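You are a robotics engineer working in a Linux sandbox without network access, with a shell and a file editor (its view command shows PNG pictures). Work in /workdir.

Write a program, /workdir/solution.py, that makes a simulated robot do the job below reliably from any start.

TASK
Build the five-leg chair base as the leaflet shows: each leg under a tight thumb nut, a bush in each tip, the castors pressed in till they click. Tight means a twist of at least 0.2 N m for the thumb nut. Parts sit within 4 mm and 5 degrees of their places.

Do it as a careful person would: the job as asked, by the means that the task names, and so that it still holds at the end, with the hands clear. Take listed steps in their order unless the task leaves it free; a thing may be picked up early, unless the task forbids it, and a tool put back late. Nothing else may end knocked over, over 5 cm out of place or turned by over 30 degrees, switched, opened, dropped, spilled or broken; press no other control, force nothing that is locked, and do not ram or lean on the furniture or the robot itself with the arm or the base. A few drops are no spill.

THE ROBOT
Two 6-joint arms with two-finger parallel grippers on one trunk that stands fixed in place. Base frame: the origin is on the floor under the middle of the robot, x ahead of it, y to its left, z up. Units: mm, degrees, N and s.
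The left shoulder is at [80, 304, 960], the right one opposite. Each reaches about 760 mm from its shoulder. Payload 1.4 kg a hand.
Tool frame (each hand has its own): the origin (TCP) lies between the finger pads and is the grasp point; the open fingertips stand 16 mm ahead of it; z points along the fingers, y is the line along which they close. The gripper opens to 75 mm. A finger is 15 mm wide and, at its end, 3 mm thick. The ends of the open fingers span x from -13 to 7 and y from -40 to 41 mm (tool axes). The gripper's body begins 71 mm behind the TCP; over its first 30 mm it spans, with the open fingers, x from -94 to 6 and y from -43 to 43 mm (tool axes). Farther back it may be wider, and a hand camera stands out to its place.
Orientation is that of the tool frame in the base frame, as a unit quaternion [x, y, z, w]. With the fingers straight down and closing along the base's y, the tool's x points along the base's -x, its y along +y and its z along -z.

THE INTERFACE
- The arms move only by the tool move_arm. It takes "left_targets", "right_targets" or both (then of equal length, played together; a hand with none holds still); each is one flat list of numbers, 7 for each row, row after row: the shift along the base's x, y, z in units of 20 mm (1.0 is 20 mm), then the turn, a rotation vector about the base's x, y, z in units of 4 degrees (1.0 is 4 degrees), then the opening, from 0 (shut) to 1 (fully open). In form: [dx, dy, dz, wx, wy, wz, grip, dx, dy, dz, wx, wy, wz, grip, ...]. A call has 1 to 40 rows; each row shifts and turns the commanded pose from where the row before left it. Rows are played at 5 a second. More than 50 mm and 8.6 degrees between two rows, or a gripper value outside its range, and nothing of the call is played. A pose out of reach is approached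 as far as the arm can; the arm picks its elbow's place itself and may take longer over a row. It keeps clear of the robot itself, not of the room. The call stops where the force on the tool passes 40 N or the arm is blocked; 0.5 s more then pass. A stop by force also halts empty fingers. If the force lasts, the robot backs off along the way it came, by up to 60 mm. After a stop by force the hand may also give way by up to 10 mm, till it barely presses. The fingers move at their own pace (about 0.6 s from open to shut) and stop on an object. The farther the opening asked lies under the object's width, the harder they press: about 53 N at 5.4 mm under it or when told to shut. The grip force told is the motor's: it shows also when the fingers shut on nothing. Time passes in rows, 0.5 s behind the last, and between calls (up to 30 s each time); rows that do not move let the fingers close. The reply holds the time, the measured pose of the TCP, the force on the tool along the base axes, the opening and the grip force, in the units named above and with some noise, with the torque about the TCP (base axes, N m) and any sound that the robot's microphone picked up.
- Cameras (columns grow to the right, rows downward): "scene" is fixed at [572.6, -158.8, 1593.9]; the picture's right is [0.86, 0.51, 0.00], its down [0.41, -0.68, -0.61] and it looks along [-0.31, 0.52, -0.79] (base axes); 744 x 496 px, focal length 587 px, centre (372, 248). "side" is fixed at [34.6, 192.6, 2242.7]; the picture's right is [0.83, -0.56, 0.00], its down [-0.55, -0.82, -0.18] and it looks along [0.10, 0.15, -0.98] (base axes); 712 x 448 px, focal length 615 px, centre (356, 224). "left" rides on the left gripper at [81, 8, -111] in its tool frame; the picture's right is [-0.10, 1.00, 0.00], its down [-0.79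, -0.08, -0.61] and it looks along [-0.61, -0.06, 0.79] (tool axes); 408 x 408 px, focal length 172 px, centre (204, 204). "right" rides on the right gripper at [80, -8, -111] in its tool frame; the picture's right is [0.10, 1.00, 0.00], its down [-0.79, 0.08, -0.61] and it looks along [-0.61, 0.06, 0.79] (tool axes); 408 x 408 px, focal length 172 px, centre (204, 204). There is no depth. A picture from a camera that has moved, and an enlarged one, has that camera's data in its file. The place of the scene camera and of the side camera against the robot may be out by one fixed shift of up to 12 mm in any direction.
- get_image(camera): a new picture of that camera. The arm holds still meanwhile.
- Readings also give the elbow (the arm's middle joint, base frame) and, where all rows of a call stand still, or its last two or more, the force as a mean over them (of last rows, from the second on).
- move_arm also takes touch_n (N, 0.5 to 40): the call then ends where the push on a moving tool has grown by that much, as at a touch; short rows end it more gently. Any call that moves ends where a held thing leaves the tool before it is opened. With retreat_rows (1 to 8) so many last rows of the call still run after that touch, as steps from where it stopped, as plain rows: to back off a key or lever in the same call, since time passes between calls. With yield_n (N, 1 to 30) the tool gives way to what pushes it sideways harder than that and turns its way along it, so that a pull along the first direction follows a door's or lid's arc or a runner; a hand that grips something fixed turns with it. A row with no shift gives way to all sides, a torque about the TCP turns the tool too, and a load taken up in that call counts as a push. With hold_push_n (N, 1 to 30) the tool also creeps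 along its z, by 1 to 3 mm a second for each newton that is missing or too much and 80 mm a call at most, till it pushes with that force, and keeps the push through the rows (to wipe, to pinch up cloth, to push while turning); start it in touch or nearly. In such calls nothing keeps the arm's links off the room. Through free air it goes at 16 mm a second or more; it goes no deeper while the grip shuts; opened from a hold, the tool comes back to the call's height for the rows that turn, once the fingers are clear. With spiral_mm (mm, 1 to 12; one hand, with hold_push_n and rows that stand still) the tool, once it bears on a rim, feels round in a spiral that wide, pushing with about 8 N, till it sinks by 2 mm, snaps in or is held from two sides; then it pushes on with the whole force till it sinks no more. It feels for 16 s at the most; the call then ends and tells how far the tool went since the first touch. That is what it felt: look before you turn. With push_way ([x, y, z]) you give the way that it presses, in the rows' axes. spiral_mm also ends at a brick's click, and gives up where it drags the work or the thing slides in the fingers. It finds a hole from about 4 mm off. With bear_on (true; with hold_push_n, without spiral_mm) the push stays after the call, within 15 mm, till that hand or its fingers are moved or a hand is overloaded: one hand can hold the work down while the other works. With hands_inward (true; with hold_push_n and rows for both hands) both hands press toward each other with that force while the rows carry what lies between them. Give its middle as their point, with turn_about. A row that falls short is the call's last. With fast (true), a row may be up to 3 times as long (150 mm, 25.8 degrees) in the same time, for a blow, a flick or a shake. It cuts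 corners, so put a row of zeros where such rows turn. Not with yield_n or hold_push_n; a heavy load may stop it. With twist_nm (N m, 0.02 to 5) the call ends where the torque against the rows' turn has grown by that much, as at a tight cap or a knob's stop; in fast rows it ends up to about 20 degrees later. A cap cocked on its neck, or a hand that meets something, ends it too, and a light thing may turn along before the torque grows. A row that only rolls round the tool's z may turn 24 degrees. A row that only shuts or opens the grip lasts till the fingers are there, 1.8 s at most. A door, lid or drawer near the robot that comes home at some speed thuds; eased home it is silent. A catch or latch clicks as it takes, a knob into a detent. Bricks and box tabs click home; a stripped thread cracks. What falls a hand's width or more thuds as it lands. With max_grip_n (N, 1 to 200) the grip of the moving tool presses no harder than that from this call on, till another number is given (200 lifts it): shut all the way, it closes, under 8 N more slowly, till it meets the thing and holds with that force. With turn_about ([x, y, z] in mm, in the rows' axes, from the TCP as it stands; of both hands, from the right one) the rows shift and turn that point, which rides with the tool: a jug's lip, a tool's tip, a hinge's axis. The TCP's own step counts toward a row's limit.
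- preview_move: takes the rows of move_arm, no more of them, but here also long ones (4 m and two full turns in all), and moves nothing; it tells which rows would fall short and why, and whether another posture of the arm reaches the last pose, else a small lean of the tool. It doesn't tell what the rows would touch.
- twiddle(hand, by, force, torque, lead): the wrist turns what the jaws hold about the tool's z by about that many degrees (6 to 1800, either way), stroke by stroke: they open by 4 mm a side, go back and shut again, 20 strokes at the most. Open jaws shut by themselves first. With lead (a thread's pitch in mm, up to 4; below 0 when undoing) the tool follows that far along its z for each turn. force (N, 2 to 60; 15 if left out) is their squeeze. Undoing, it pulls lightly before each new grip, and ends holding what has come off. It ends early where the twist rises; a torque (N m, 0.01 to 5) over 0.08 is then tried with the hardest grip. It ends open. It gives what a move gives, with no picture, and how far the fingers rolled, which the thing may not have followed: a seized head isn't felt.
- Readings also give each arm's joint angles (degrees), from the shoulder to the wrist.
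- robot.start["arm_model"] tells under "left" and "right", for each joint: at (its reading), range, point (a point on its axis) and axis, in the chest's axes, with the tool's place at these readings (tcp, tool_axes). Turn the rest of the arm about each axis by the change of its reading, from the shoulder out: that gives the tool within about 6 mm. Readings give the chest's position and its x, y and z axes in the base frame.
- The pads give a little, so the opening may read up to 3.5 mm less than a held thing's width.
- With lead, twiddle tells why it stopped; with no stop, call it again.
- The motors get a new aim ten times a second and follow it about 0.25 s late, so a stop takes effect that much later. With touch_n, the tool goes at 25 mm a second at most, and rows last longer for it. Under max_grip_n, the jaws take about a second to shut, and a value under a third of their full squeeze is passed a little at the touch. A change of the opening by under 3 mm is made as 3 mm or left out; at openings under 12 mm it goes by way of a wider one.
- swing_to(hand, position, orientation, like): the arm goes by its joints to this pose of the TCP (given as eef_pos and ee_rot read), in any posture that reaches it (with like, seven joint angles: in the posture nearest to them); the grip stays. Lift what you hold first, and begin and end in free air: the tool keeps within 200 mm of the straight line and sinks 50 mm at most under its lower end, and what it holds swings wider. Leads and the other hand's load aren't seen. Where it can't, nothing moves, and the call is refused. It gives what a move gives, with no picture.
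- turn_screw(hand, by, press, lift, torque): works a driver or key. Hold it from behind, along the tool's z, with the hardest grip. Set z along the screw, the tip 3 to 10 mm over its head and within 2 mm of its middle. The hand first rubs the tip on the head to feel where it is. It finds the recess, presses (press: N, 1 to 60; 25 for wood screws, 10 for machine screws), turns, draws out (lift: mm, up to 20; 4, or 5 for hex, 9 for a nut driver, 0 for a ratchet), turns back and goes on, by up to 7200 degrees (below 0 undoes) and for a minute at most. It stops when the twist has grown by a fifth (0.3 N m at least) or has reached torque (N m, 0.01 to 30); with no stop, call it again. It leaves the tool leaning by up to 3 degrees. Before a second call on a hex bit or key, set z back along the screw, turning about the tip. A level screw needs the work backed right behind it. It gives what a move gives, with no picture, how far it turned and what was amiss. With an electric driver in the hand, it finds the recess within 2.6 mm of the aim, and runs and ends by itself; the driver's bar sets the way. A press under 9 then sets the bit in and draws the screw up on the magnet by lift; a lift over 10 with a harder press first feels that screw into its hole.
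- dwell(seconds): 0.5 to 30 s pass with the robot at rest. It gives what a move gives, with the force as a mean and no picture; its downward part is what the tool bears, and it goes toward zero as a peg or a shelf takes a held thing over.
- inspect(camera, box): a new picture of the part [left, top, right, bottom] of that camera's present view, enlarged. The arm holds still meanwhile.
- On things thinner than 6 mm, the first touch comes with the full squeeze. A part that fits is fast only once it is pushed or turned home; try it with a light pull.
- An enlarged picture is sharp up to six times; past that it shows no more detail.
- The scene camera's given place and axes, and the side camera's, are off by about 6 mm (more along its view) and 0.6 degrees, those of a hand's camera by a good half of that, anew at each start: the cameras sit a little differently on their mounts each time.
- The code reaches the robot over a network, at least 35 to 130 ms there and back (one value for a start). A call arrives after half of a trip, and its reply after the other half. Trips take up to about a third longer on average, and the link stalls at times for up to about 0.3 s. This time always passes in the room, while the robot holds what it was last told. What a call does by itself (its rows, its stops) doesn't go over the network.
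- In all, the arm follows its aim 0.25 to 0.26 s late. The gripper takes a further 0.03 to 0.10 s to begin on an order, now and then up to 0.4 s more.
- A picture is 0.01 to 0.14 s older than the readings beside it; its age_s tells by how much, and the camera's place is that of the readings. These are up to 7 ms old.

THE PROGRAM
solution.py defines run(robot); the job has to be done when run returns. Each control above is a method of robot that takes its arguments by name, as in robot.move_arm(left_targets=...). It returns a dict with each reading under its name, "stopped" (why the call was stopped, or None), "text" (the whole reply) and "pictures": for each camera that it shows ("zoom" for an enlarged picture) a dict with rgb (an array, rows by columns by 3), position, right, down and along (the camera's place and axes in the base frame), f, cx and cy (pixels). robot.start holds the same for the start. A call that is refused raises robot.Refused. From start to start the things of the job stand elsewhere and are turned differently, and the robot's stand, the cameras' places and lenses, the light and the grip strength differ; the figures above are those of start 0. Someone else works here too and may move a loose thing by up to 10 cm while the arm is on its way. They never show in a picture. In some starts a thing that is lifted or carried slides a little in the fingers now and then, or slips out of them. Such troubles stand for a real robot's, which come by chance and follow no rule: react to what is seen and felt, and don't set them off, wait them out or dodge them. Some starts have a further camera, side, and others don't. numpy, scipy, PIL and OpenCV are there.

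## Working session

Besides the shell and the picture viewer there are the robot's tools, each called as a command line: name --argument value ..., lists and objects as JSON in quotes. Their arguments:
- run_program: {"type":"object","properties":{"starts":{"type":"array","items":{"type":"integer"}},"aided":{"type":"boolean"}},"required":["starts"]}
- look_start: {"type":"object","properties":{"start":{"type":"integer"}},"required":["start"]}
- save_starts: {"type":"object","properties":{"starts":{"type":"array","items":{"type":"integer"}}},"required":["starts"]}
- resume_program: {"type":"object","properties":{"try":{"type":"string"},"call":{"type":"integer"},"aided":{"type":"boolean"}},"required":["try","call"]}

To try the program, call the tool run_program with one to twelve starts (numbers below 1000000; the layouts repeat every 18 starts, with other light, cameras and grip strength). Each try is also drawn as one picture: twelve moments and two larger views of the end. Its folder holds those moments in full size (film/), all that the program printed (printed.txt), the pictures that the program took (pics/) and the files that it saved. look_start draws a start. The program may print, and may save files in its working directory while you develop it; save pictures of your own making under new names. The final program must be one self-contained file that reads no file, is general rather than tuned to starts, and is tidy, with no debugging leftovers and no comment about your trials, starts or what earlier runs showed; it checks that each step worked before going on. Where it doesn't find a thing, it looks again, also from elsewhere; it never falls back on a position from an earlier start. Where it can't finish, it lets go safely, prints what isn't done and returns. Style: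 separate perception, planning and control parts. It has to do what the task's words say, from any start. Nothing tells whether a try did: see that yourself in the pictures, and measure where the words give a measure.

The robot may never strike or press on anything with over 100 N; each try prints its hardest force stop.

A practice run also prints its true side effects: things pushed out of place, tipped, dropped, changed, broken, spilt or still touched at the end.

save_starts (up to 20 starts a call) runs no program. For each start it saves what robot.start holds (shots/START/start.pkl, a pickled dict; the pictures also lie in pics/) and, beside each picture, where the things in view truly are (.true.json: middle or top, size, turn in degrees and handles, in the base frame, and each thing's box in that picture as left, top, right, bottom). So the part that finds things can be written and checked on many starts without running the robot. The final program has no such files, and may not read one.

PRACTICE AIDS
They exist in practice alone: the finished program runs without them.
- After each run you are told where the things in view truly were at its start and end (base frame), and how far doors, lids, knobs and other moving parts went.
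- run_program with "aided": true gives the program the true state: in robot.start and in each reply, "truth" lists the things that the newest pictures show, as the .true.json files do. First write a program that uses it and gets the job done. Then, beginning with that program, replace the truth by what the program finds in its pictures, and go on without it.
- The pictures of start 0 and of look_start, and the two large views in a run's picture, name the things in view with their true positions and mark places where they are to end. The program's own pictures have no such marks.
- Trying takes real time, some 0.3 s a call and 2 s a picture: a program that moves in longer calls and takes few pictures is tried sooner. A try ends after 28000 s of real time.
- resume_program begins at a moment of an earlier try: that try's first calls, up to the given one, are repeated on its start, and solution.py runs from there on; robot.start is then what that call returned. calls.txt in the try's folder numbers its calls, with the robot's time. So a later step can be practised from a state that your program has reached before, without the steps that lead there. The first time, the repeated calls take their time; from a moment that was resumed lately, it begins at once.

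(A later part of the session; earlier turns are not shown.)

```bash
cd /workdir; cat m/20_models.py m/25_errors.py
```

```text
# =============================================================================
# Models of the parts
# =============================================================================

BOARD_HALF = np.array([205.0, 450.0])
BOARD_THICKNESS = 9.0
RACK_HEIGHT = 25.0
RACK_HOLES = [(-165.0 + 76 * k, -380.0, RACK_HEIGHT) for k in range(5)]
PEGS = [(-165.0 + 76 * k, -310.0, 0.0) for k in range(5)]
STUD_RADIUS = 58.0          # from the middle of the hub
STUD_TOP = 60.0
PAD_RADIUS = 185.0
CHANNEL_FLOOR = 26.0
LEG_HEIGHT = 22.0
LEG_HOLE, LEG_SOCKET = -60.7, 69.3
NUT_HEIGHT = 15.6
BUSH_BODY, BUSH_HEIGHT = 16.3, 21.5
CASTOR_STEM = 22.0
CASTOR_AXLE = np.array([16.2, 0.0, 32.0])
WHEEL_RADIUS, WHEEL_FACE = 25.0, 24.3


class Shape:
    """Solids of a part, and the edges by which it shows in a picture.

    A solid is a pose, half sizes and a flag: a box, or a cylinder along z.
    An outline is the pair of lines at which the side of a cylinder turns away.
    """

    def __init__(self):
        self.solids, self.outlines = [], []
        self.points, self.tangents = np.zeros((0, 3)), np.zeros((0, 3))
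        self.frame = np.eye(4)

    def _edge(self, points, tangents):
        self.points = np.r_[self.points, transform(self.frame, points)]
        self.tangents = np.r_[self.tangents, tangents @ self.frame[:3, :3].T]

    def line(self, start, end, count):
        start, end = np.array(start, float), np.array(end, float)
        shares = np.linspace(0, 1, count + 2)[1:-1, None]
        self._edge(start + shares * (end - start), np.tile(unit(end - start), (count, 1)))

    def circle(self, x, z, radius, count, arc=(0, 360)):
        angles = np.radians(arc[0] + (np.arange(count) + 0.5) * (arc[1] - arc[0]) / count)
        cos, sin, zero = np.cos(angles), np.sin(angles), np.zeros(count)
        self._edge(np.c_[x + radius * cos, radius * sin, z + zero], np.c_[-sin, cos, zero])

    def outline(self, x, z_range, radius, count):
        for z in np.linspace(*z_range, count + 2)[1:-1]:
            self.outlines.append(np.r_[transform(self.frame, [x, 0, z]), self.frame[:3, 2], radius])

    def block(self, x_range, y_range, z_range):
        low, high = np.array([x_range, y_range, z_range], float).T
        self.solids.append((self.frame @ shift(*(low + high) / 2), (high - low) / 2, False))

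    def rod(self, x, z_range, radius):
        half = np.array([radius, radius, (z_range[1] - z_range[0]) / 2])
        self.solids.append((self.frame @ shift(x, 0, sum(z_range) / 2), half, True))

    def box(self, x_range, y_range, z_range, counts):
        self.block(x_range, y_range, z_range)
        for y, z in itertools.product(y_range, z_range):
            self.line([x_range[0], y, z], [x_range[1], y, z], counts[0])
        for x, z in itertools.product(x_range, z_range):
            self.line([x, y_range[0], z], [x, y_range[1], z], counts[1])
        for x, y in itertools.product(x_range, y_range):
            self.line([x, y, z_range[0]], [x, y, z_range[1]], counts[2])

    def cylinder(self, x, z_range, radius, count, outline_count=3):
        self.rod(x, z_range, radius)
        self.outline(x, z_range, radius, outline_count)
        for z in z_range:
            self.circle(x, z, radius, count)

    def edges(self, eye):
        """Edge points and their tangents as seen from eye (in the shape's frame)."""
        if not self.outlines:
            return self.points, self.tangents
        outlines = np.array(self.outlines)
        centres, axes, radii = outlines[:, :3], outlines[:, 3:6], outlines[:, 6:]
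        across = eye - centres
        across -= axes * (across * axes).sum(1, keepdims=True)
        cos = np.minimum(radii / np.maximum(length(across), 1e-6)[:, None], 1.0)
        middle = centres + radii * cos * unit(across)
        aside = radii * np.sqrt(1 - cos ** 2) * np.cross(axes, unit(across))
        return np.r_[self.points, middle + aside, middle - aside], np.r_[self.tangents, axes, axes]


def board_shape():
    """The board with its rack and pegs; the origin is the middle of its top."""
    shape = Shape()
    x, y = BOARD_HALF
    shape.box((-x, x), (-y, y), (-BOARD_THICKNESS, 0), (40, 90, 0))
    shape.box((-185, 159), (-395, -365), (0, RACK_HEIGHT), (36, 5, 3))
    for hole, peg in zip(RACK_HOLES, PEGS):
        shape.frame = shift(*hole)
        shape.circle(0, 0, 5.6, 10)
        shape.frame = shift(*peg)
        shape.cylinder(0, (0, 9), 4.8, 8, 2)
    return shape


def hub_shape():
    """The hub on its star-shaped jig; the origin lies under its middle."""
    shape = Shape()
    for k in range(5):
        shape.frame = turn_z(72 * k)
        shape.block((30, 200), (-22, 22), (4, 15))
        shape.box((172.2, 197.8), (-18.8, 18.8), (15, 25.5), (5, 6, 2))
        shape.block((30, 87.7), (-16.6, 16.6), (15, CHANNEL_FLOOR))
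        for z in (15, CHANNEL_FLOOR):
            shape.line([87.7, -16.6, z], [87.7, 16.6, z], 5)
        for side in (-1, 1):
            shape.block((34, 87.7), sorted((13.6 * side, 16.6 * side)), (CHANNEL_FLOOR, 37.7))
            for z in (4, 15):
                shape.line([50, 21.8 * side, z], [200, 21.8 * side, z], 10)
            shape.line([45, 16.6 * side, 15], [87.7, 16.6 * side, 15], 5)
            shape.line([34, 16.6 * side, 37.7], [87.7, 16.6 * side, 37.7], 7)
            shape.line([87.7, 16.6 * side, 15], [87.7, 16.6 * side, 37.7], 3)
        shape.rod(STUD_RADIUS, (CHANNEL_FLOOR, STUD_TOP - 1), 3.9)
        shape.outline(STUD_RADIUS, (CHANNEL_FLOOR, STUD_TOP - 2), 3.9, 7)
        shape.circle(STUD_RADIUS, STUD_TOP, 2.9, 6)
        shape.circle(0, CHANNEL_FLOOR, 46, 3, (22, 50))
    shape.frame = np.eye(4)
    shape.rod(0, (0, 15), 56)
    shape.rod(0, (15, CHANNEL_FLOOR), 46)
    shape.rod(0, (CHANNEL_FLOOR, 47.4), 29.6)
    shape.circle(0, 47.4, 29.6, 36)
    shape.circle(0, 47.4, 25.0, 36)
    return shape


def leg_shape():
    """A leg along x with the socket at +x; the origin is under its middle."""
    shape = Shape()
    shape.block((-83.5, LEG_SOCKET), (-12.45, 12.45), (0, LEG_HEIGHT))
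    shape.rod(LEG_SOCKET, (0, LEG_HEIGHT), 14.4)
    shape.outline(LEG_SOCKET, (0, LEG_HEIGHT), 14.4, 4)
    for z in (0, LEG_HEIGHT - 0.3):
        for y in (-12.45, 12.45):
            shape.line([-83.5, y, z], [61, y, z], 18)
        shape.line([-83.5, -12.45, z], [-83.5, 12.45, z], 6)
        shape.circle(LEG_SOCKET, z, 14.4, 18, (-120, 120))
    for y in (-12.45, 12.45):
        shape.line([-83.5, y, 0], [-83.5, y, LEG_HEIGHT], 4)
    for z in (0.8, LEG_HEIGHT - 0.8):
        shape.circle(LEG_HOLE, z, 4.55, 14)
    shape.circle(LEG_SOCKET, LEG_HEIGHT - 1.05, 8.55, 24)
    return shape


def nut_shape():
    """A thumb nut, collar down; the origin is the middle of its foot."""
    shape = Shape()
    shape.cylinder(0, (5.5, NUT_HEIGHT - 0.2), 12.8, 28, 4)
    shape.cylinder(0, (0, 5.5), 8.2, 14, 2)
    for z in (0, NUT_HEIGHT - 0.2):
        shape.circle(0, z, 4.5, 14)
    return shape


def bush_shape():
    """A bush, flange up; the origin is the middle of its foot."""
    shape = Shape()
    shape.cylinder(0, (BUSH_BODY, BUSH_HEIGHT), 12.04, 28, 2)
    shape.rod(0, (0, BUSH_BODY), 8.45)
    shape.outline(0, (1, BUSH_BODY), 8.45, 6)
    shape.circle(0, 1.05, 8.45, 22)
    for z in (0, BUSH_HEIGHT - 0.7):
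        shape.circle(0, z, 5.45, 16)
    return shape


def castor_shape():
    """A castor, stem down and axle along y; the origin is the root of the stem."""
    shape = Shape()
    shape.rod(0, (-CASTOR_STEM, 0), 5.3)
    shape.outline(0, (-CASTOR_STEM + 2, 0), 5.3, 8)
    shape.circle(0, -CASTOR_STEM, 3.8, 8)
    shape.rod(0, (0, 34), 8.3)
    shape.outline(0, (1, 30), 8.3, 8)
    shape.circle(0, 1, 8.3, 14)
    for side in (-1, 1):
        shape.frame = shift(*CASTOR_AXLE) @ turn_x(90 * side)
        shape.rod(0, (9.6, WHEEL_FACE), WHEEL_RADIUS - 0.8)
        shape.outline(0, (11, 23), WHEEL_RADIUS, 3)
        shape.circle(0, 9.6, WHEEL_RADIUS - 0.8, 32)
        shape.circle(0, WHEEL_FACE, WHEEL_RADIUS - 0.8, 32)
        shape.circle(0, WHEEL_FACE, 16.5, 16)
        shape.rod(0, (0, 9.6), 21.3)
        shape.outline(0, (0, 7), 21.3, 2)
    return shape


def leaflet_shape():
    """The leaflet, leaning back toward +x; the origin is the middle of its lower edge."""
    shape = Shape()
    shape.block((0, 130), (-211, 211), (0, 2))
    shape.frame = turn_y(31)
    shape.block((0, 3), (-211, 211), (0, 308))
    corners = [(0, -211, 0), (0, 211, 0), (0, 211, 308), (0, -211, 308)]
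    for start, end in zip(corners, corners[1:] + corners[:1]):
        shape.line(start, end, 30)
    return shape


def mount_shape():
    """The robot's own plate, mast and shoulders (base frame)."""
    shape = Shape()
    shape.block((-72, 170), (-432, 432), (815, 883))
    shape.rod(-45, (883, 1500), 35)
    for y in (-300, 300):
        shape.frame = shift(y=y)
        shape.rod(60, (883, 1200), 55)
    return shape


SHAPES = {"board": board_shape(), "hub": hub_shape(), "leg": leg_shape(), "nut": nut_shape(),
          "bush": bush_shape(), "castor": castor_shape(), "leaflet": leaflet_shape(), "mount": mount_shape()}


class Body:
    """A thing in the room: its kind and its pose."""

    def __init__(self, kind, pose, shape=None):
        self.kind, self.shape, self.pose = kind, shape or SHAPES[kind], np.array(pose)

    @property
    def position(self):
        return self.pose[:3, 3]

    def solids(self):
        return [(self.pose @ pose, half, is_round) for pose, half, is_round in self.shape.solids]


# =============================================================================
# Model of the arms
# =============================================================================

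MIRROR = {"left": -1, "right": 1}
JOINT_LOW = np.array([-148.0, -88.0, 2.0, -88.0, 2.0, -118.0])
JOINT_HIGH = np.array([173.0, 118.0, 175.0, 88.0, 178.0, 118.0])
UPPER_ARM, FOREARM, WRIST_LINK = 264.0, (-60.0, 245.0), 74.0
WRIST_TO_TCP = np.array([44.0, 0.0, 166.3])
FINGERTIP = 16.0
FULL_OPENING = 75.0
FINGERS_DOWN = turn_y(180)


def shoulder(side):
    return np.array([60.0, -300.0 * MIRROR[side], 960.0])


def link_poses(side, joints):
    """Poses of the six links and of the tool for one or many sets of joint angles."""
    q, mirror = np.moveaxis(np.asarray(joints, float), -1, 0), MIRROR[side]
    steps = [shift(*shoulder(side)) @ turn_z(mirror * q[0]),
             shift(20) @ turn_y(q[1]),
             shift(z=UPPER_ARM) @ turn_y(q[2]),
             shift(FOREARM[0], 0, FOREARM[1]) @ turn_y(q[3]),
             shift(z=WRIST_LINK) @ turn_x(mirror * (q[4] - 90)),
             turn_z(mirror * q[5]),
             shift(*WRIST_TO_TCP)]
    return list(itertools.accumulate(steps, np.matmul))


def forward(side, joints):
    return link_poses(side, joints)[-1]


def backward(side, tool):
    """Joint angles for one or many tool poses; NaN where the arm is too short."""
    mirror = MIRROR[side]
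    wrist = transform(tool, -WRIST_TO_TCP) - shoulder(side)
    swing = heading(wrist)
    local = turn_z(-swing) @ tool
    lean = -np.degrees(np.arcsin(np.clip(local[..., 1, 2], -1, 1)))
    pitch = np.degrees(np.arctan2(local[..., 0, 2], local[..., 2, 2])) % 360
    roll = heading((inverse(turn_y(pitch) @ turn_x(lean)) @ local)[..., :3, 0])
    out = length(wrist[..., :2]) - 20 - WRIST_LINK * np.sin(np.radians(pitch))
    up = wrist[..., 2] - WRIST_LINK * np.cos(np.radians(pitch))
    forearm = np.hypot(*FOREARM)
    cos = (out ** 2 + up ** 2 - UPPER_ARM ** 2 - forearm ** 2) / (2 * UPPER_ARM * forearm)
    bend = np.arccos(np.where(abs(cos) <= 1, cos, np.nan))
    lift = np.degrees(np.arctan2(out, up)
                      - np.arctan2(forearm * np.sin(bend), UPPER_ARM + forearm * np.cos(bend)))
    elbow = np.degrees(bend + np.arctan2(-FOREARM[0], FOREARM[1]))
    return np.stack([mirror * swing, lift, elbow, pitch - lift - elbow,
                     90 + mirror * lean, mirror * roll], -1)


def joint_axes(side, links):
    mirror = MIRROR[side]
    columns = [(2, mirror), (1, 1), (1, 1), (1, 1), (0, mirror), (2, mirror)]
    return np.array([sign * link[..., :3, column] for link, (column, sign) in zip(links, columns)])


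def jacobian(side, joints, point=None):
    """Shift of a point on the tool (mm) and turn of the tool (degrees) for a degree of each joint."""
    links = link_poses(side, joints)
    axes = joint_axes(side, links)
    point = links[6][:3, 3] if point is None else point
    levers = point - np.array([link[:3, 3] for link in links[:6]])
    return np.c_[np.radians(np.cross(axes, levers)), axes].T


def gravity_torques(side, joints):
    """Rough torques (N m) that the arm's own weight puts on its joints."""
    links = link_poses(side, joints)
    axes, torques = joint_axes(side, links), np.zeros(np.shape(joints))
    masses = [(1.2, [0, 0, 132]), (1.0, [-50, 0, 122]), (0.45, [-50, 0, 60]), (0.4, [0, 0, 0]),
              (0.7, [5, 0, 75])]
    for index, (mass, centre) in enumerate(masses, 1):
        place = transform(links[index], centre)
        for joint in range(1, index + 1):
            lever, axis = place - links[joint][..., :3, 3], axes[joint]
            torques[..., joint] += 9.81e-3 * mass * (lever[..., 0] * axis[..., 1] - lever[..., 1] * axis[..., 0])
    return torques


FINGER_PROFILE = [(16, -8, 3), (-12, -30, 7.5), (-36, -58, 18), (-48, -100, 22), (-68, -100, 24)]
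FINGER_FRONT = 5.6          # each row above: z, the heel's x and the thickness there


def finger_shape(opening):
    """The outlines of both fingers as the hand's camera sees them (tool frame)."""
    shape = Shape()
    for side in (-1, 1):
        for start, end, count in [((5.6, 3.0, 11), (5.6, 7.0, -12), 10), ((5.5, 9.2, -17.7), (5.6, 15.4, -31.7), 6),
                                  ((3, 0.3, 16), (-6, 0.3, 16), 6), ((-8.5, 0.2, 14), (-18.3, 0.1, 1.2), 6),
                                  ((-18.3, 0.1, 1.2), (-36.4, 1.2, -19.4), 8)]:
            shape.line(*[(x, side * (opening / 2 + y), z) for x, y, z in (start, end)], count)
    return shape


def hand_hulls(opening):
    """The fingers and the gripper's body as convex pieces (corner points in the tool frame)."""
    pieces = []
    for side, pair in itertools.product((-1, 1), zip(FINGER_PROFILE, FINGER_PROFILE[1:])):
        pieces.append([(x, side * (opening / 2 + y), z) for z, heel, thickness in pair
                       for x in (heel, FINGER_FRONT) for y in (0, thickness)])
    pieces.append(list(itertools.product((-94, 7), (-46, 46), (-90, -60))))
    pieces.append(list(itertools.product((-74, -14), (-31, 31), (-200, -90))))
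    return [np.array(piece, float) for piece in pieces]


def arm_hulls(links):
    """Boxes round the links and the hand (corner points in the base frame)."""
    boxes = [(1, (-50, 50), (-50, 50), (-50, 310)), (2, (-105, 45), (-50, 50), (-40, 290)),
             (3, (-95, 45), (-45, 45), (0, 115)), (6, (-105, 10), (-70, 70), (-170, 16)),
             (6, (0, 105), (-30, 30), (-150, -95))]
    return [transform(links[link], list(itertools.product(*ranges))) for link, *ranges in boxes]


class ArmErrors:
    """Where the tool and its camera truly are for given joint readings.

    The values are the shift and turn of the arm's foot, the offsets of the six
    joints, the shift and turn of the camera on its mount, and the sag of the big
    and of the small joints. A sense tells, from -1 to 1, which way each joint last moved.
    """

    LIKELY = np.r_[np.zeros(18), 0.05, 0.45]
    SPREAD = np.r_[[8.0] * 3, [0.7] * 3, [2.0] * 6, [3.5] * 3, [0.5] * 3, 0.03, 0.15]
    BACKLASH = np.array([0.12, 0.07, 0.04, 0.03, 0.08, 0.06])
    SCATTER = np.diag([0.7] * 3 + [0.12] * 3) ** 2

    def __init__(self, side, stated_mount):
        self.side, self.stated_mount = side, stated_mount
        self.values, self.covariance = self.LIKELY.copy(), np.diag(self.SPREAD ** 2)
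        self.sightings = []

    def _foot(self, values):
        return nudge(values[:6], shoulder(self.side))

    def _deviation(self, values, torques, sense):
        return values[6:12] + np.r_[0, values[[18, 18, 19, 19]], 0] * torques - self.BACKLASH * sense

    def mount(self, values=None):
        values = self.values if values is None else values
        return nudge(values[12:18], self.stated_mount[:3, 3]) @ self.stated_mount

    def links(self, joints, sense=0.0):
        true_joints = joints + self._deviation(self.values, gravity_torques(self.side, joints), sense)
        return self._foot(self.values) @ np.array(link_poses(self.side, true_joints))

    def joints_for(self, tool, sense=0.0):
        """The readings at which the tool truly has this pose or these poses."""
        joints = backward(self.side, inverse(self._foot(self.values)) @ tool)
        return joints - self._deviation(self.values, gravity_torques(self.side, joints), sense)

    def _cameras(self, values, joints, sense):
        """Camera poses for rows of readings; a row of NaN stands for the tool's own frame."""
        true_joints = joints + self._deviation(values, gravity_torques(self.side, joints), sense)
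        tools = self._foot(values) @ forward(self.side, true_joints)
        return np.where(np.isnan(tools[:, :1, 3:]), np.eye(4), tools) @ self.mount(values)

    def _slopes(self, joints, sense):
        cameras = self._cameras(self.values, joints, sense)
        slopes = [difference(self._cameras(self.values + step, joints, sense), cameras) / step.sum()
                  for step in np.diag(self.SPREAD) * 1e-3]
        return cameras, np.stack(slopes, -1)

    def camera_covariance(self, joints, sense):
        slopes = self._slopes(joints[None], sense[None])[1][0]
        return slopes @ self.covariance @ slopes.T + self.SCATTER

    def learn(self, joints, sense, camera_pose, covariance):
        """Takes in where the camera was found at these readings, and fits all sightings anew."""
        self.sightings.append((joints, sense, camera_pose, np.linalg.inv(covariance)))
        joints, sense, found, weights = (np.array(column) for column in zip(*self.sightings))
        for turn in range(6):
            cameras, slopes = self._slopes(joints, sense)
            misses = difference(found, cameras)
            surprise = np.einsum("ni,nij,nj->n", misses, weights, misses)
            trust = weights / (1 + (turn > 1) * surprise / 15)[:, None, None]
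            self.covariance = np.linalg.inv(np.diag(self.SPREAD ** -2)
                                            + np.einsum("nia,nij,njb->ab", slopes, trust, slopes))
            self.values = self.values + self.covariance @ (
                np.einsum("nia,nij,nj->a", slopes, trust, misses) + (self.LIKELY - self.values) / self.SPREAD ** 2)
```

```bash
cd /workdir; cat m/30_vision.py m/35_search.py
```

```text
# =============================================================================
# Perception: fitting models to the edges in pictures
# =============================================================================

class Camera:
    """The pose of a camera (x right, y down, z ahead), shared by its pictures."""

    def __init__(self, pose):
        self.pose = np.array(pose)

    @property
    def position(self):
        return self.pose[:3, 3]


class Lens:
    """What a camera covers when its picture is not enlarged."""

    def __init__(self, picture):
        self.focal, self.centre = picture["f"], np.array([picture["cx"], picture["cy"]])
        self.size = np.array(picture["rgb"].shape[1::-1])

    def box_round(self, point, radius):
        """The part of the picture that holds a ball round this point (camera frame), if any."""
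        pixel = self.centre + self.focal * point[:2] / max(point[2], 1e-3)
        if (pixel < 0).any() or (pixel > self.size).any():
            return None
        share = np.clip(2 * radius * self.focal * length(point) / point[2] ** 2 / self.size.min(), 1 / 6, 1)
        corner = np.clip(pixel - share * self.size / 2, 0, (1 - share) * self.size)
        return np.r_[corner, corner + share * self.size].tolist()


def stated_camera_pose(picture):
    axes = np.array([picture["right"], picture["down"], picture["along"]], float).T
    return make_pose(picture["position"], Rotation.from_matrix(axes).as_matrix())


class View:
    """One picture, with its brightness and warmth (red over blue) on a log scale."""

    def __init__(self, picture, camera):
        self.camera, self.rgb = camera, picture["rgb"]
        self.focal, self.centre = picture["f"], np.array([picture["cx"], picture["cy"]])
        self.size = np.array(self.rgb.shape[1::-1])
        logs = np.log(self.rgb.astype(np.float32) + 20)
        channels = np.dstack([logs.mean(2), 1.2 * (logs[..., 0] - logs[..., 2])])
        self.channels = cv2.GaussianBlur(channels, (0, 0), 0.7)
        self.hidden = np.zeros(self.rgb.shape[:2], np.uint8)
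        self._responses = {}

    def local(self, points):
        return (points - self.camera.position) @ self.camera.pose[:3, :3]

    def project(self, points):
        """Pixel places of points; those behind the camera land far outside."""
        local = self.local(points)
        return self.centre + self.focal * local[..., :2] / np.maximum(local[..., 2:], 1e-3)

    def on_level(self, pixels, height):
        """The points at that height which show at these pixels."""
        flat = (np.asarray(pixels, float) - self.centre) / self.focal
        rays = np.concatenate([flat, np.ones_like(flat[..., :1])], -1) @ self.camera.pose[:3, :3].T
        drop = np.minimum(rays[..., 2:], -1e-3)
        return self.camera.position + rays * (height - self.camera.position[2]) / drop

    def scale(self, point):
        """Pixels to a millimetre at that point."""
        return self.focal / max(self.local(point)[2], 20.0)

    def shows(self, pixels, border=0):
        inside = ((pixels >= border) & (pixels < self.size - border)).all(-1)
        cells = np.where(inside[..., None], pixels, 0).astype(int)
        return inside & (self.hidden[cells[..., 1], cells[..., 0]] == 0)

    def sample(self, image, pixels):
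        """Values of an image of this view's size at pixel places (rows of places)."""
        places = np.clip(pixels - 0.5, -1e4, 1e4).astype(np.float32)
        return cv2.remap(image, places[..., 0], places[..., 1], cv2.INTER_LINEAR,
                         borderMode=cv2.BORDER_REPLICATE)

    def hide(self, corners, margin):
        """Marks the convex hull of these points, widened by margin (mm), as hidden."""
        corners = corners[self.local(corners)[:, 2] > 15]
        if len(corners) >= 3:
            hull = cv2.convexHull(np.clip(self.project(corners), -3e4, 3e4).astype(np.int32))
            cv2.fillConvexPoly(self.hidden, hull, 1)
            cv2.polylines(self.hidden, [hull], True, 1,
                          int(np.clip(2 * margin * self.scale(corners.mean(0)), 1, 200)))

    def responses(self, tolerance):
        """For eight directions, how surely an edge of that direction lies within tolerance (pixels)."""
        if tolerance not in self._responses:
            slopes = [cv2.Sobel(self.channels, cv2.CV_32F, dx, 1 - dx, scale=0.125) for dx in (1, 0)]
            across = [length(slopes[0] * np.cos(a) + slopes[1] * np.sin(a)).astype(np.float32)
                      for a in np.radians(22.5 * np.arange(8))]
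            disc = cv2.getStructuringElement(cv2.MORPH_ELLIPSE, (tolerance | 1, tolerance | 1))
            layers = []
            for k in range(8):
                strength = np.clip((across[k] - 1.6 * across[k - 4] - 0.01) / 0.035, 0, 1) * (self.hidden == 0)
                strength = cv2.GaussianBlur(cv2.dilate(strength, disc), (0, 0), 0.4 * tolerance)
                layers.append(strength - 0.7 * cv2.blur(strength, (8 * tolerance + 9,) * 2))
            self._responses[tolerance] = np.array(layers)
        return self._responses[tolerance]

    def agreement(self, points, tangents, tolerance):
        """How well edge points (any array of them) lie on edges; 0 where they do not show."""
        pixels, _, normals = edge_normals(self, points, tangents)
        shown = self.shows(pixels)
        cells = np.where(shown[..., None], pixels, 0).astype(int)
        directions = np.round(heading(normals) / 22.5).astype(int) % 8
        return self.responses(tolerance)[directions, cells[..., 1], cells[..., 0]] * shown


def crossing(solid, starts, ways):
    """At which multiples of their ways rays enter and leave a solid (enter >= leave: they miss it)."""
    pose, half, is_round = solid
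    starts, ways = (starts - pose[:3, 3]) @ pose[:3, :3], ways @ pose[:3, :3]
    ways[abs(ways) < 1e-9] = 1e-9
    ends = np.stack([(-half - starts) / ways, (half - starts) / ways])
    enter, leave = ends.min(0).max(1), ends.max(0).min(1)
    if is_round:
        a, b = (ways[:, :2] ** 2).sum(1), (starts[:, :2] * ways[:, :2]).sum(1)
        root = np.sqrt(np.maximum(b * b - a * ((starts[:, :2] ** 2).sum(1) - half[0] ** 2), 0))
        enter, leave = np.maximum(enter, (-b - root) / a), np.minimum(leave, (root - b) / a)
    return enter, leave


def blocked(points, eye, solids):
    """Which of the points lie behind or inside one of the solids, seen from eye."""
    result = np.zeros(len(points), bool)
    rays = eye - points
    sights = unit(rays)
    for pose, half, is_round in solids:
        offsets = pose[:3, 3] - points
        along = np.maximum((offsets * sights).sum(1), 0)
        near = np.flatnonzero(~result & ((offsets ** 2).sum(1) - along ** 2 < half @ half))
        if len(near):
            enter, leave = crossing((pose, half - 0.2, is_round), points[near], rays[near])
            result[near] = (leave > np.maximum(enter, 0)) & (enter < 1)
    return result


CHAMFER_DEPTH = 2.0         # an edge sunk this little under a face still shows


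def visible_edges(view, body, solids):
    """Edge points and tangents of a body, in its own frame, that show in a view."""
    points, tangents = body.shape.edges(transform(inverse(body.pose), view.camera.position))
    placed = transform(body.pose, points)
    keep = np.flatnonzero(view.shows(view.project(placed), 3))
    nearer = placed[keep] + CHAMFER_DEPTH * unit(view.camera.position - placed[keep])
    keep = keep[~blocked(nearer, view.camera.position, solids)]
    return points[keep], tangents[keep]


def edge_normals(view, points, tangents):
    pixels = view.project(points)
    along = unit(view.project(points + 0.1 * tangents) - pixels)
    return pixels, along, np.stack([-along[..., 1], along[..., 0]], -1)


def match_edges(view, points, tangents, reach):
    """For each model point the edge within reach (pixels) across it: place, normal, weight."""
    pixels, along, normals = edge_normals(view, points, tangents)
    steps = np.arange(-reach - 1, reach + 1.1, 0.5)
    lines = pixels[:, None] + steps[:, None] * normals[:, None]
    profiles = sum(view.sample(view.channels, lines + aside * along[:, None]) for aside in (-1.5, 0, 1.5)) / 3
    slopes, steps = length(profiles[:, 2:] - profiles[:, :-2]), steps[2:-2]
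    before, middle, after = slopes[:, :-2], slopes[:, 1:-1], slopes[:, 2:]
    merit = (middle >= before) * (middle >= after) * np.sqrt(middle) * np.exp(-1.4 * (steps / reach) ** 2)
    best = np.arange(len(points)), merit.argmax(1)
    bend = np.minimum(before[best] - 2 * middle[best] + after[best], -1e-9)
    offsets = steps[best[1]] + np.clip(0.25 * (before[best] - after[best]) / bend, -0.5, 0.5)
    weights = np.clip((middle[best] - 0.02) / 0.05, 0, 1) * (merit[best] > 0)
    return pixels + offsets[:, None] * normals, normals, weights


def loosely(shift_mm, turn_deg):
    return np.diag([shift_mm] * 3 + [turn_deg] * 3).astype(float)


def sliding(shift_mm, turn_deg):
    return np.diag([shift_mm, shift_mm, 0, 0, 0, turn_deg]).astype(float)


class Fit:
    """Moves cameras and bodies until the bodies' edges lie on those in the views.

    freedom maps each camera or body that may move to a 6 x 6 matrix whose columns
    are its likely shifts and turns. Bodies under screens only hide others.
    """

    EDGE_NOISE, SHAPE_NOISE = 0.6, 0.3          # pixels and mm

    def __init__(self, views, bodies, freedom, reaches, screens=()):
        self.views, self.bodies = views, bodies
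        self.screens = [body for body in screens if body not in bodies]
        self.columns = {thing: slice(6 * k, 6 * k + 6) for k, thing in enumerate(freedom)}
        self.freedom, self.starts = freedom, {thing: thing.pose for thing in freedom}
        self.state = np.zeros(6 * len(freedom))
        self.information = np.eye(len(self.state))
        for number, reach in enumerate(reaches):
            if number % 2 == 0:
                self._choose_edges()
            matches = self._match(reach)
            for _ in range(3 if freedom else 0):
                self._step(matches, reach)
        self._rate(self._match(2.5))

    def _choose_edges(self):
        solids = [solid for body in self.bodies + self.screens for solid in body.solids()]
        edges = [(view, body, *visible_edges(view, body, solids))
                 for view in self.views for body in self.bodies]
        self.edges = [entry for entry in edges if len(entry[2])]

    def _match(self, reach):
        return [match_edges(view, transform(body.pose, points), tangents @ body.pose[:3, :3].T, reach)
                for view, body, points, tangents in self.edges]

    def _step(self, matches, reach):
        information, pull = np.eye(len(self.state)), self.state.copy()
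        for (view, body, points, _), (places, normals, weights) in zip(self.edges, matches):
            placed = transform(body.pose, points)
            local = view.local(placed)
            misses = ((view.project(placed) - places) * normals).sum(1)
            slopes = np.c_[normals, -(normals * local[:, :2]).sum(1) / local[:, 2]]
            slopes = (slopes * view.focal / local[:, 2:]) @ view.camera.pose[:3, :3].T
            rows = np.zeros((len(points), len(self.state)))
            for thing, sign in ((body, 1), (view.camera, -1)):
                if thing in self.freedom:
                    turns = np.radians(np.cross(placed - thing.position, slopes))
                    rows[:, self.columns[thing]] = sign * np.c_[slopes, turns] @ self.freedom[thing]
            noise = np.hypot(self.EDGE_NOISE, self.SHAPE_NOISE * view.focal / local[:, 2])
            weights = weights / (1 + (misses / np.maximum(noise, reach / 4)) ** 2) / noise ** 2
            information += rows.T @ (rows * weights[:, None])
            pull += rows.T @ (weights * misses)
        self.state -= np.linalg.solve(information, pull)
        self.information = information
        for thing, start in self.starts.items():
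            thing.pose = nudge(self.freedom[thing] @ self.state[self.columns[thing]], start[:3, 3]) @ start

    def _rate(self, matches):
        self.seen = {body: 0 for body in self.bodies}
        self.hits = {body: 0.0 for body in self.bodies}
        for (view, body, points, _), (places, _, weights) in zip(self.edges, matches):
            misses = length(view.project(transform(body.pose, points)) - places)
            tolerance = 0.9 + 0.2 * view.scale(body.position)
            self.seen[body] += len(points)
            self.hits[body] += (weights * (misses < tolerance)).sum()

    def support(self, body=None):
        """The share of a body's visible edge points (or of all) that lie on an edge."""
        bodies = self.bodies if body is None else [body]
        return sum(self.hits[b] for b in bodies) / max(sum(self.seen[b] for b in bodies), 1)

    def covariance(self, thing):
        columns, freedom = self.columns[thing], self.freedom[thing]
        return freedom @ np.linalg.inv(self.information)[columns, columns] @ freedom.T


def grid(*axes):
    """All combinations of the values of the axes, as one array for each axis."""
    return [values.ravel() for values in np.meshgrid(*axes)]


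def find_camera(view, bodies, covariance):
    """Fits a view's camera to known bodies, after a search over its turn if that is unsure."""
    camera, start = view.camera, view.camera.pose
    reach = min(2.5 * np.sqrt(np.diag(covariance)[3:].max()), 8.0)
    if reach > 1.5:
        solids = [solid for body in bodies for solid in body.solids()]
        edges = [(body.pose, *visible_edges(view, body, solids)) for body in bodies]
        points = np.concatenate([transform(pose, points) for pose, points, _ in edges])[::2]
        tangents = np.concatenate([tangents @ pose[:3, :3].T for pose, _, tangents in edges])[::2]
        steps = np.arange(-reach, reach + 0.1, 1.3)
        turns = Rotation.from_rotvec(np.transpose(grid(steps, steps, steps)), degrees=True).as_matrix()
        scores = view.agreement((points - camera.position) @ turns + camera.position, tangents @ turns, 4).sum(1)
        starts = [make_pose(camera.position, turns[k] @ start[:3, :3]) for k in np.argsort(-scores)[[0, 3, 9]]]
        freedom = loosely(12, 2)
    else:
        starts, freedom = [start], 2 * np.linalg.cholesky(covariance)
    results = []
    for camera.pose in starts:
        results.append((Fit([view], bodies, {camera: freedom}, (9, 7, 5, 4, 3, 2, 2)), camera.pose))
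    fit, camera.pose = max(results, key=lambda result: sum(result[0].hits.values()))
    return fit


# =============================================================================
# Perception: finding the board, the hub and the leaflet
# =============================================================================

TABLE_LEVELS = np.arange(660.0, 841.0, 15.0)


def best_of(views, kind, poses, freedom, count=4, screens=()):
    """Rates rough poses of a big thing, fits the most likely ones and returns the best with its fit."""
    shape = SHAPES[kind]
    every = max(len(shape.points) // 130, 1)
    points, tangents = shape.points[::every], shape.tangents[::every]
    scores = np.concatenate([
        sum(view.agreement(transform(some, points), tangents @ np.swapaxes(some[:, :3, :3], 1, 2), 5).sum(1)
            for view in views)
        for some in np.array_split(poses, len(poses) // 2000 + 1)])
    results = []
    for _ in range(count):
        body = Body(kind, poses[scores.argmax()])
        outline = transform(body.pose, points[::20])
        scores[length(transform(poses, points[::20]) - outline).max(1) < 25] = -np.inf
        results.append((body, Fit(views, [body], {body: freedom}, (9, 7, 5, 4, 3, 2), screens)))
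    return max(results, key=lambda result: result[1].hits[result[0]])


def blue_spots(view):
    """Pixel places of small blue patches in warmer surroundings, the clearest first."""
    warmth = view.channels[..., 1]
    contrast = cv2.GaussianBlur(warmth, (0, 0), 12) - cv2.GaussianBlur(warmth, (0, 0), 2)
    peaks = (contrast == cv2.dilate(contrast, np.ones((15, 15)))) & (view.hidden == 0)
    rows, columns = np.nonzero(peaks)
    return np.c_[columns, rows][np.argsort(-contrast[peaks])[:14]] + 0.5


def find_hub(view, levels=TABLE_LEVELS):
    """The hub, by taking each blue spot for one of the pads of its jig."""
    pads = np.concatenate([view.on_level(blue_spots(view), level + CHANNEL_FLOOR) for level in levels])
    poses = shift(*pads.T)[:, None] @ turn_z(np.arange(0, 360, 2.0)) @ shift(-PAD_RADIUS, 0, -CHANNEL_FLOOR)
    return best_of([view], "hub", poses.reshape(-1, 4, 4), np.diag([15, 15, 15, 0, 0, 3.0]))


def find_board(view, hub):
    """The board on which the hub stands."""
    along, across, turn = grid(np.arange(-160, 161, 10.0), np.arange(-100, 101, 10.0), np.arange(0, 360, 1.5))
    poses = shift(*hub.position) @ turn_z(turn) @ shift(across, along)
    warmth = cv2.GaussianBlur(view.channels[..., 1], (0, 0), 2)
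    rim = np.array([(x, y, 0) for x in (-1, 0, 1) for y in (-1, -0.5, 0, 0.5, 1) if max(abs(x), abs(y)) == 1])
    contrast = 0.0
    for margin, sign in ((-15, 1), (15, -1)):
        pixels = view.project(transform(poses, rim * np.r_[BOARD_HALF + margin, 0]))
        cells = np.clip(pixels, 0, view.size - 1).astype(int)
        contrast = contrast + sign * warmth[cells[..., 1], cells[..., 0]]
    likely = poses[np.argsort(-np.clip(contrast, -0.5, 0.5).sum(1))[:6000]]
    return best_of([view], "board", likely, np.diag([15, 15, 3, 0, 0, 2.0]), 6, [hub])


def find_leaflet(views, board):
    """The leaflet behind the board; where it does not show, its place is taken to be the nearest."""
    x, y, turn = grid(np.arange(0, 121, 8.0), np.arange(-120, 121, 8.0), np.arange(-12, 12.1, 1.5))
    edge = board.pose @ shift(BOARD_HALF[0], 0, -BOARD_THICKNESS)
    leaflet, fit = best_of(views, "leaflet", edge @ shift(x, y) @ turn_z(turn), sliding(15, 3), 3)
    return leaflet if fit.support() > 0.3 else Body("leaflet", edge @ shift(35))
```

```bash
cd /workdir; cat m/60_control.py x/common.py build.py devrun.py
```

```text
# =============================================================================
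# Control
# =============================================================================

class Trouble(Exception):
    """A step could not be done as planned."""


class Arm:
    """One arm: its readings, its true pose and its moves.

    Friction makes a joint trail its command by LAG, and load by a bias that is
    learnt on the way, so every path is played with that much lead. Steps too small
    for that are made by short kicks of the command.
    """

    LAG = np.array([0.33, 1.3, 0.75, 0.62, 0.57, 0.53])
    KICK_YIELD = np.array([0.6, 0.5, 0.65, 0.35, 0.33, 0.4])
    ROW_SHIFT, ROW_TURN, MAX_ROWS = 48.0, 8.3, 40

    def __init__(self, robot, side, picture):
        self.robot, self.side, self.lens = robot, side, Lens(picture)
        self.take_readings(robot.start)
        self.command, self.grip = forward(side, self.joints), self.width
        self.errors = ArmErrors(side, inverse(self.command) @ stated_camera_pose(picture))
        self.sense, self.correction = np.zeros(6), np.eye(4)
        self.bias = np.array([0.0, -0.3, 0.0, 0.0, 0.0, 0.0])
        self.kick_threshold = np.outer([1.7, 1.7], self.LAG)

    # ---- readings and true poses

    def take_readings(self, reply):
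        joints, position, quaternion, force, moment = (
            np.array(reply[f"{self.side}_{name}"], float)
            for name in ("joint angles", "eef_pos", "ee_rot", "contact_force", "moment"))
        joints = np.delete(joints, 2)
        pose = make_pose(position, Rotation.from_quat(quaternion).as_matrix())
        weights = np.array([1.0, 1.0, 1.0, 0.5, 0.5, 0.5])
        slopes = jacobian(self.side, joints) * weights[:, None]
        miss = difference(pose, forward(self.side, joints)) * weights
        self.joints = joints + np.linalg.solve(slopes.T @ slopes + np.eye(6), slopes.T @ miss)
        self.force, self.moment = force, moment
        self.width, self.squeeze = reply[f"{self.side}_grip_width"], reply[f"{self.side}_finger_force"]

    def tool_at(self, joints):
        return self.correction @ self.errors.links(joints, self.sense)[-1]

    @property
    def tool(self):
        return self.tool_at(self.joints)

    def joints_for(self, tool):
        return self.errors.joints_for(inverse(self.correction) @ tool)

    def correct(self, camera):
        """Takes the camera's fitted pose as the truth round about here."""
        self.correction = camera.pose @ inverse(self.tool @ self.errors.mount()) @ self.correction

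    # ---- pictures

    def view(self, picture, camera=None):
        """A view of this arm's camera, in which the hand itself is hidden."""
        view = View(picture, camera or Camera(self.tool @ self.errors.mount()))
        for corners in hand_hulls(self.width):
            view.hide(transform(view.camera.pose @ inverse(self.errors.mount()), corners), 1.0)
        return view

    def look(self):
        return self.view(self.robot.get_image(camera=self.side)["pictures"][self.side])

    def look_at(self, point, radius, camera=None):
        """An enlarged view round a point, or None where the camera does not cover it."""
        camera = camera or Camera(self.tool @ self.errors.mount())
        box = self.lens.box_round(transform(inverse(camera.pose), point), radius)
        return box and self.view(self.robot.inspect(camera=self.side, box=box)["pictures"]["zoom"], camera)

    # ---- moves

    def call(self, name, **options):
        reply = getattr(self.robot, name)(**options)
        self.take_readings(reply)
        return reply

    def send(self, commands, grip=None, **options):
        """Plays commanded joint angles, a row for each, and returns the last reply."""
        self.grip = float(np.clip(self.grip if grip is None else grip, 0, FULL_OPENING))
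        rows, poses = [], [self.command]
        for goal in forward(self.side, commands):
            step = difference(goal, poses[-1])
            count = int(max(length(step[:3]) / self.ROW_SHIFT, length(step[3:]) / self.ROW_TURN)) + 1
            rows += [np.r_[step[:3] / 20 / count, step[3:] / 4 / count, self.grip / FULL_OPENING]] * count
            poses.append(goal)
        for first in range(0, len(rows), self.MAX_ROWS):
            targets = np.concatenate(rows[first:first + self.MAX_ROWS]).tolist()
            reply = self.call("move_arm", **{f"{self.side}_targets": targets}, **options)
            if reply["stopped"]:
                self.command = self._command_after_stop(np.array(poses), reply["stopped"])
                return reply
        self.command = poses[-1]
        return reply

    def _command_after_stop(self, poses, reason):
        """A stop leaves the command on the played line, as far along as the tool got, or at the tool."""
        read = forward(self.side, self.joints)
        if "line" not in reason:
            return read
        shares = np.linspace(0, 1, 10)[:, None, None, None]
        poses = (poses[:-1] * (1 - shares) + poses[1:] * shares).reshape(-1, 4, 4)
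        misses = difference(poses, read)
        nearest = poses[(length(misses[:, :3]) + length(misses[:, 3:])).argmin()]
        return make_pose(nearest[:3, 3], Rotation.from_matrix(nearest[:3, :3]).as_matrix())

    def follow(self, path, grip=None, rest=2, free=True, **options):
        """Moves along a path of joint readings; a move through free air refines the bias."""
        commands, joints, run = [], self.joints, np.zeros(6)
        for target in path:
            step, joints = target - joints, target
            self.sense = np.clip(self.sense + step / 0.1, -1, 1)
            run = np.where(run * step < 0, 0, run) + step
            commands.append(target + self.bias + self.LAG * np.clip(run / 0.1, -1, 1))
        reply = self.send(commands + commands[-1:] * rest, grip, **options)
        if free and rest >= 2 and not reply["stopped"]:
            self.bias = self.bias + 0.4 * (abs(run) > 1.2) * np.clip(joints - self.joints, -0.8, 0.8)
        return reply

    def set_grip(self, grip, rows=3, **options):
        """Opens or shuts the fingers while the joints are left at ease."""
        return self.send([self.joints + self.bias] * rows, grip, **options)

    def line(self, goal, step=12.0):
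        """Joint readings along the straight line from the tool's true pose to the goal."""
        start = self.tool
        way = difference(goal, start)
        count = int(max(length(way[:3]), 4 * length(way[3:])) / step) + 1
        joints = self.joints_for(np.array([blend(start, goal, k / count) for k in range(count + 1)]))
        if np.isnan(joints).any():
            raise Trouble("out of reach")
        sense = np.clip(self.sense + (joints[-1] - joints[0]) / 0.1, -1, 1)
        return joints[1:] + ArmErrors.BACKLASH * sense

    def arc(self, goal):
        """Joint readings evenly spaced from the present ones to the goal's."""
        count = int(abs(goal - self.joints).max() / 5) + 1
        return self.joints + np.linspace(0, 1, count + 1)[1:, None] * (goal - self.joints)

    def kick(self, steps):
        """Shifts joints by fractions of a degree, and learns how hard a kick that takes."""
        before, ways, kicked = self.joints, (steps > 0).astype(int), np.flatnonzero(steps)
        ease = before + self.bias
        push = np.sign(steps) * self.kick_threshold[ways, np.arange(6)] + steps / self.KICK_YIELD
        self.send([ease, ease + push, ease])
        moved = self.joints - before
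        short = np.sign(steps) * (steps - moved) / self.KICK_YIELD
        self.kick_threshold[ways[kicked], kicked] += 0.5 * np.clip(short, -0.6, 0.6)[kicked]
        self.kick_threshold = np.clip(self.kick_threshold, 0.7 * self.LAG, 4 * self.LAG)
        self.sense = np.clip(self.sense + np.where(steps != 0, moved, 0) / 0.1, -1, 1)

    def dip_angle(self, point, height):
        """The turn of the shoulder alone that takes a point (tool frame) to that height."""
        angle = 0.0
        for _ in range(3):
            joints = self.joints + angle * np.eye(6)[1]
            place = transform(self.tool_at(joints), point)
            angle += (height - place[2]) / jacobian(self.side, joints, place)[2, 1]
        return angle

    def dip(self, point, height, push=0.0, **options):
        """Lowers or lifts by the shoulder alone, so that the other joints stay exactly put."""
        angle = self.dip_angle(point, height)
        lever = abs(jacobian(self.side, self.joints)[2, 1]) * 0.0573
        lead = np.sign(angle) * self.LAG[1] + push * lever / 1.4
        ease, count = self.joints + self.bias, int(abs(angle) / 0.6) + 1
        turns = np.r_[0, lead * 0.7, lead + np.linspace(0, angle, count + 1)[1:], lead + angle]
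        self.sense[1] = np.sign(angle)
        return self.send(ease + turns[:, None] * np.eye(6)[1], **options)

    def trim(self, goal, point, tolerance, yaw_matters=True):
        """Kicks the joints till a dip would take the point (tool frame) through its place at the goal."""
        target = transform(goal, point)
        for _ in range(10):
            joints = self.joints + self.dip_angle(point, target[2]) * np.eye(6)[1]
            tool = self.tool_at(joints)
            miss = np.r_[target - transform(tool, point), difference(goal, tool)[3:]]
            weights = np.array([1, 1, 10, 0.4, 0.4, 0.6 * yaw_matters + 0.01])
            coarse = length(miss[:2]) > 1.2 or length(miss[3:] * weights[3:]) > 0.6
            if length(miss[:2]) < tolerance and not coarse:
                return True
            costs = np.array([0.3, 0.01, 0.6, 0.2, 0.2, 0.3] if coarse else [1e3, 0.01, 1e3, 0.2, 0.2, 1e3])
            slopes = jacobian(self.side, joints, transform(tool, point)) * weights[:, None]
            steps = np.linalg.solve(slopes.T @ slopes + np.diag(costs ** 2), slopes.T @ (miss * weights))
            steps[1] = 0
            self.kick(np.where(abs(steps) > [0.06, 1, 0.15, 0.03, 0.04, 0.15], np.clip(0.85 * steps, -0.8, 0.8), 0))
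        return False
def hand_pose(p,yaw,tilt=0,tdir=None):
    if tdir is None: tdir=yaw
    return shift(*p)@turn_z(tdir)@turn_y(-tilt)@turn_z(yaw-tdir)@FINGERS_DOWN
def goto(a,T,**k):
    a.correction=np.eye(4);q=a.errors.joints_for(T);assert not np.isnan(q).any(),'reach'
    return a.follow(a.arc(q),**k)
def lin(a,T,step=12,**k): return a.follow(a.line(T,step),**k)
def show(a,tag,r=None,goal=None):
    P(tag,'#%d'%(len(R.log)-1),'t%.0f'%R.last['time_s'],a.tool[:3,3],'' if goal is None else 'err '+str(difference(a.tool,goal)),'F',a.force,'M',a.moment,'w %.1f/%.0f'%(a.width,a.squeeze),*([l[:150] for l in extra(r) if 'allow a turn' not in l] if r else []))
def calibrate(a,bodies,poses):
    for T in poses:
        goto(a,T,rest=3);v=a.look();pred=v.camera.pose
        f=find_camera(v,bodies,a.errors.camera_covariance(a.joints,a.sense))
        P('cal',a.side,'%.2f'%f.support(),sum(f.seen.values()),difference(v.camera.pose,pred))
        if f.support()>.5: a.errors.learn(a.joints,a.sense,v.camera.pose,4*f.covariance(v.camera)+ArmErrors.SCATTER)
        v=View(R.last['pictures'][a.side],Camera(a.errors.mount()));f=Fit([v],[Body('fingers',np.eye(4),finger_shape(a.width))],{v.camera:loosely(6,1)},(8,6,4,3,2,2))
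        P('  fing','%.2f'%f.support(),difference(v.camera.pose,a.errors.mount()))
        if f.support()>.7: a.errors.learn(np.full(6,np.nan),np.zeros(6),v.camera.pose,4*f.covariance(v.camera)+ArmErrors.SCATTER)
    P(a.errors.values)
def tour(a,target):
    out=[];S=shoulder(a.side);h0=heading(target-S)
    for r,dh,z,yaw,tilt,tdir in[(340,0,930,0,0,0),(380,25,900,-70,0,0),(400,-20,900,70,0,0),(440,0,880,20,30,0),(360,15,900,-30,25,-90),(300,-15,940,40,20,90),(450,0,860,-60,0,0),(330,0,860,0,0,0)]:
        h=h0+dh;out.append(hand_pose([S[0]+r*np.cos(np.radians(h)),S[1]+r*np.sin(np.radians(h)),z],h+yaw,tilt,h+tdir))
    return out
def setup(R):
    T=R.start['truth'];h=np.array(T[0]['centre'])
    board=Body('board',shift(h[0],h[1],749));hub=Body('hub',shift(h[0]+12.8,h[1],749)@turn_z(180))
    arms={s:Arm(R,s,R.start['pictures'][s]) for s in MIRROR}
    return board,hub,arms['left'],arms['right']
def checkpoint(name,obj):
    pickle.dump((len(R.log)-1,obj),open(f'ck_{name}.pkl','wb'));P('CHECKPOINT',name,len(R.log)-1)
def state(a): return {k:v for k,v in vars(a).items() if k not in('robot','errors','lens')},vars(a.errors),vars(a.lens)
def restore(st):
    a=Arm.__new__(Arm);a.robot=R;vars(a).update(st[0]);a.errors=ArmErrors.__new__(ArmErrors);vars(a.errors).update(st[1]);a.lens=Lens.__new__(Lens);vars(a.lens).update(st[2]);return a

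_follow=Arm.follow
def follow(self,path,*a,**k):
    q0=self.joints;b0=self.bias;r=_follow(self,path,*a,**k)
    R.log[-1][1]['dev']=dict(side=self.side,q0=q0,bias=b0,path=np.array(path),q=self.joints,sense=self.sense,cmd=backward(self.side,self.command));return r
Arm.follow=follow
_kick=Arm.kick
def kick(self,steps):
    q0=self.joints;_kick(self,steps);R.log[-1][1]['kick']=(steps,self.joints-q0)
    if VERB: P('   kick',steps,self.joints-q0)
Arm.kick=kick;VERB=1
def overlay(view,bodies,scale=1,screens=()):
    im=view.rgb.copy()
    im=cv2.resize(im,None,fx=scale,fy=scale,interpolation=cv2.INTER_CUBIC);S=[s for b in list(bodies)+list(screens) for s in b.solids()]
    col={'board':(0,255,255),'hub':(255,0,255),'leg':(0,255,0),'nut':(255,0,0),'bush':(0,0,255),'castor':(255,255,0)}
    for b in bodies:
        Q,_=visible_edges(view,b,S)
        for u in view.project(transform(b.pose,Q))*scale-.5: cv2.circle(im,(int(u[0]*16),int(u[1]*16)),14,col.get(b.kind,(255,0,0)),-1,cv2.LINE_AA,4)
    return im
def snap(tag,views,bodies):
    cv2.imwrite(f'o{len(R.log)-1:03d}_{tag}.png',np.hstack([overlay(v,bodies) for v in views])[...,::-1])
def observe(a,bodies,free,spots,tag='o',held=None,reaches=(8,6,4,3,2,2)):
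    v=a.look();V=[v]+[w for w in(a.look_at(p,r,v.camera) for p,r in spots) if w]
    fr={v.camera:np.linalg.cholesky(a.errors.camera_covariance(a.joints,a.sense)),**free};old={b:b.pose for b in fr}
    Fit(V[:1],bodies,fr,reaches);f=Fit(V,bodies,fr,(10,7,5,3,2,2));a.correct(v.camera);snap(tag,V,bodies)
    P('obs',tag,'#%d'%(len(R.log)-1),*['| %s %s %s'%(getattr(b,'kind','cam'),'%.2f'%f.support(b) if b in bodies else '',difference(b.pose,old[b])) for b in fr]);return f
def truth(name,k=0):
    T=[t for t in R.last['truth'] if name in t['name']];return T

def resume(path):
    n,obj=pickle.load(open(path,'rb'));return obj
VERB=0
def insert(L,B,part,goal,point,entry,free,spots,yaw=True,off=(0,0),hover=4,depth=5,tol=.5):
    """goal(): seated pose of the part; entry: height above the seat at which it meets the rim"""
    grasp=inverse(L.tool)@part.pose
    def see(tag):
        nonlocal grasp
        part.pose=L.tool@grasp;observe(L,B,free(),spots(),tag);grasp=inverse(L.tool)@part.pose
        P('   off',transform(part.pose,point)-transform(goal(),point),difference(part.pose,goal())[3:],'in hand',grasp[:3,3],grasp[:3,2])
    T=lambda h:shift(off[0],off[1],h)@goal()@inverse(grasp)
    lin(L,T(entry+14),8);see('high')
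    lin(L,T(entry+hover),4);show(L,'hover',None,T(entry+hover))
    for k in range(4):
        see('hover');n=len(R.log);ok=L.trim(T(entry),transform(grasp,point),tol,yaw)
        if len(R.log)==n: break
    L.dip(transform(grasp,point),transform(goal(),point)[2]+entry-depth,push=2);show(L,'dip');see('dip')
    return grasp
def load(path):
    sl,sr,poses=resume(path)[:3];L,Rt=restore(sl),restore(sr)
    kinds=['board','hub']+['leg']*5+['nut','bush','castor']
    return L,Rt,[Body(k,p) for k,p in zip(kinds,poses)]
def yawof(T): return heading(-T[:3,0])
def about(p,a,dz=0): return shift(p[0],p[1],dz)@turn_z(a)@shift(-p[0],-p[1],0)
def anchor(a):
    T=forward(a.side,a.joints+a.bias);r=a.call('swing_to',hand=a.side,position=T[:3,3].tolist(),orientation=Rotation.from_matrix(T[:3,:3]).as_quat().tolist());a.command=T;show(a,'anchor',r)
def tr(*names):
    R.get_image(camera='side');return [(t['centre'],t['yaw'],t['tilt']) for n in names for t in [t for t in R.last['truth'] if n in t['name']][:1]]
STIFF=np.array([80,80,80,40,10,10.])
def lead(a,F,point=None,q=None):
    J=jacobian(a.side,a.joints if q is None else q,point)[:3];return np.degrees(np.degrees(J.T@F)/1000/STIFF)
def trr(name,near):
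    T=[t for t in R.last['truth'] if name in t['name']]
    if not T: return None
    t=min(T,key=lambda t:length(np.array(t['centre'])-near));return t['centre'],t['yaw'],t['tilt'],t['foot_top_z']
import sys,glob,os
src=''.join(open(f).read() for f in sorted(glob.glob('/workdir/m/*.py')))
if len(sys.argv)>1: src+='\n'+open('/workdir/devrun.py').read()+'\n'+''.join(open(f).read()+'\n' for f in sys.argv[1:])
open('/workdir/solution.py','w').write(src)
compile(src,'solution.py','exec')
import pickle,time,traceback,re,os
np.set_printoptions(precision=2,suppress=True,linewidth=190)
class Logged:
    def __init__(s,robot):
        s.r=robot;s.start=robot.start;s.Refused=robot.Refused;s.log=[('start',{},s.slim(robot.start))];s.last=dict(robot.start)
    def slim(s,r):
        r=dict(r)
        if 'pictures' in r: r['pictures']={k:{a:b for a,b in dict(p).items() if a!='rgb'} for k,p in r['pictures'].items()}
        return r
    def __getattr__(s,name):
        if name.startswith('_'): raise AttributeError(name)
        def call(**k):
            try: r=getattr(s.r,name)(**k)
            except s.Refused as e:
                s.log.append((name,k,{'refused':str(e)}));raise
            s.log.append((name,k,s.slim(r)));s.last.update(r);return r
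        return call
_out=[]
def P(*v):
    if not _out: _out.append(open('out.txt','w',buffering=1))
    print(*v,file=_out[0])
def extra(r): return [l for l in r['text'].split('\n') if not re.match(r'(left_|right_|chest|time_s)',l)]
def run(robot):
    global R
    R=Logged(robot)
    try: main(R)
    except Exception: P(traceback.format_exc());print(traceback.format_exc()[-600:])
    finally: pickle.dump(R.log,open('log.pkl','wb'))
```

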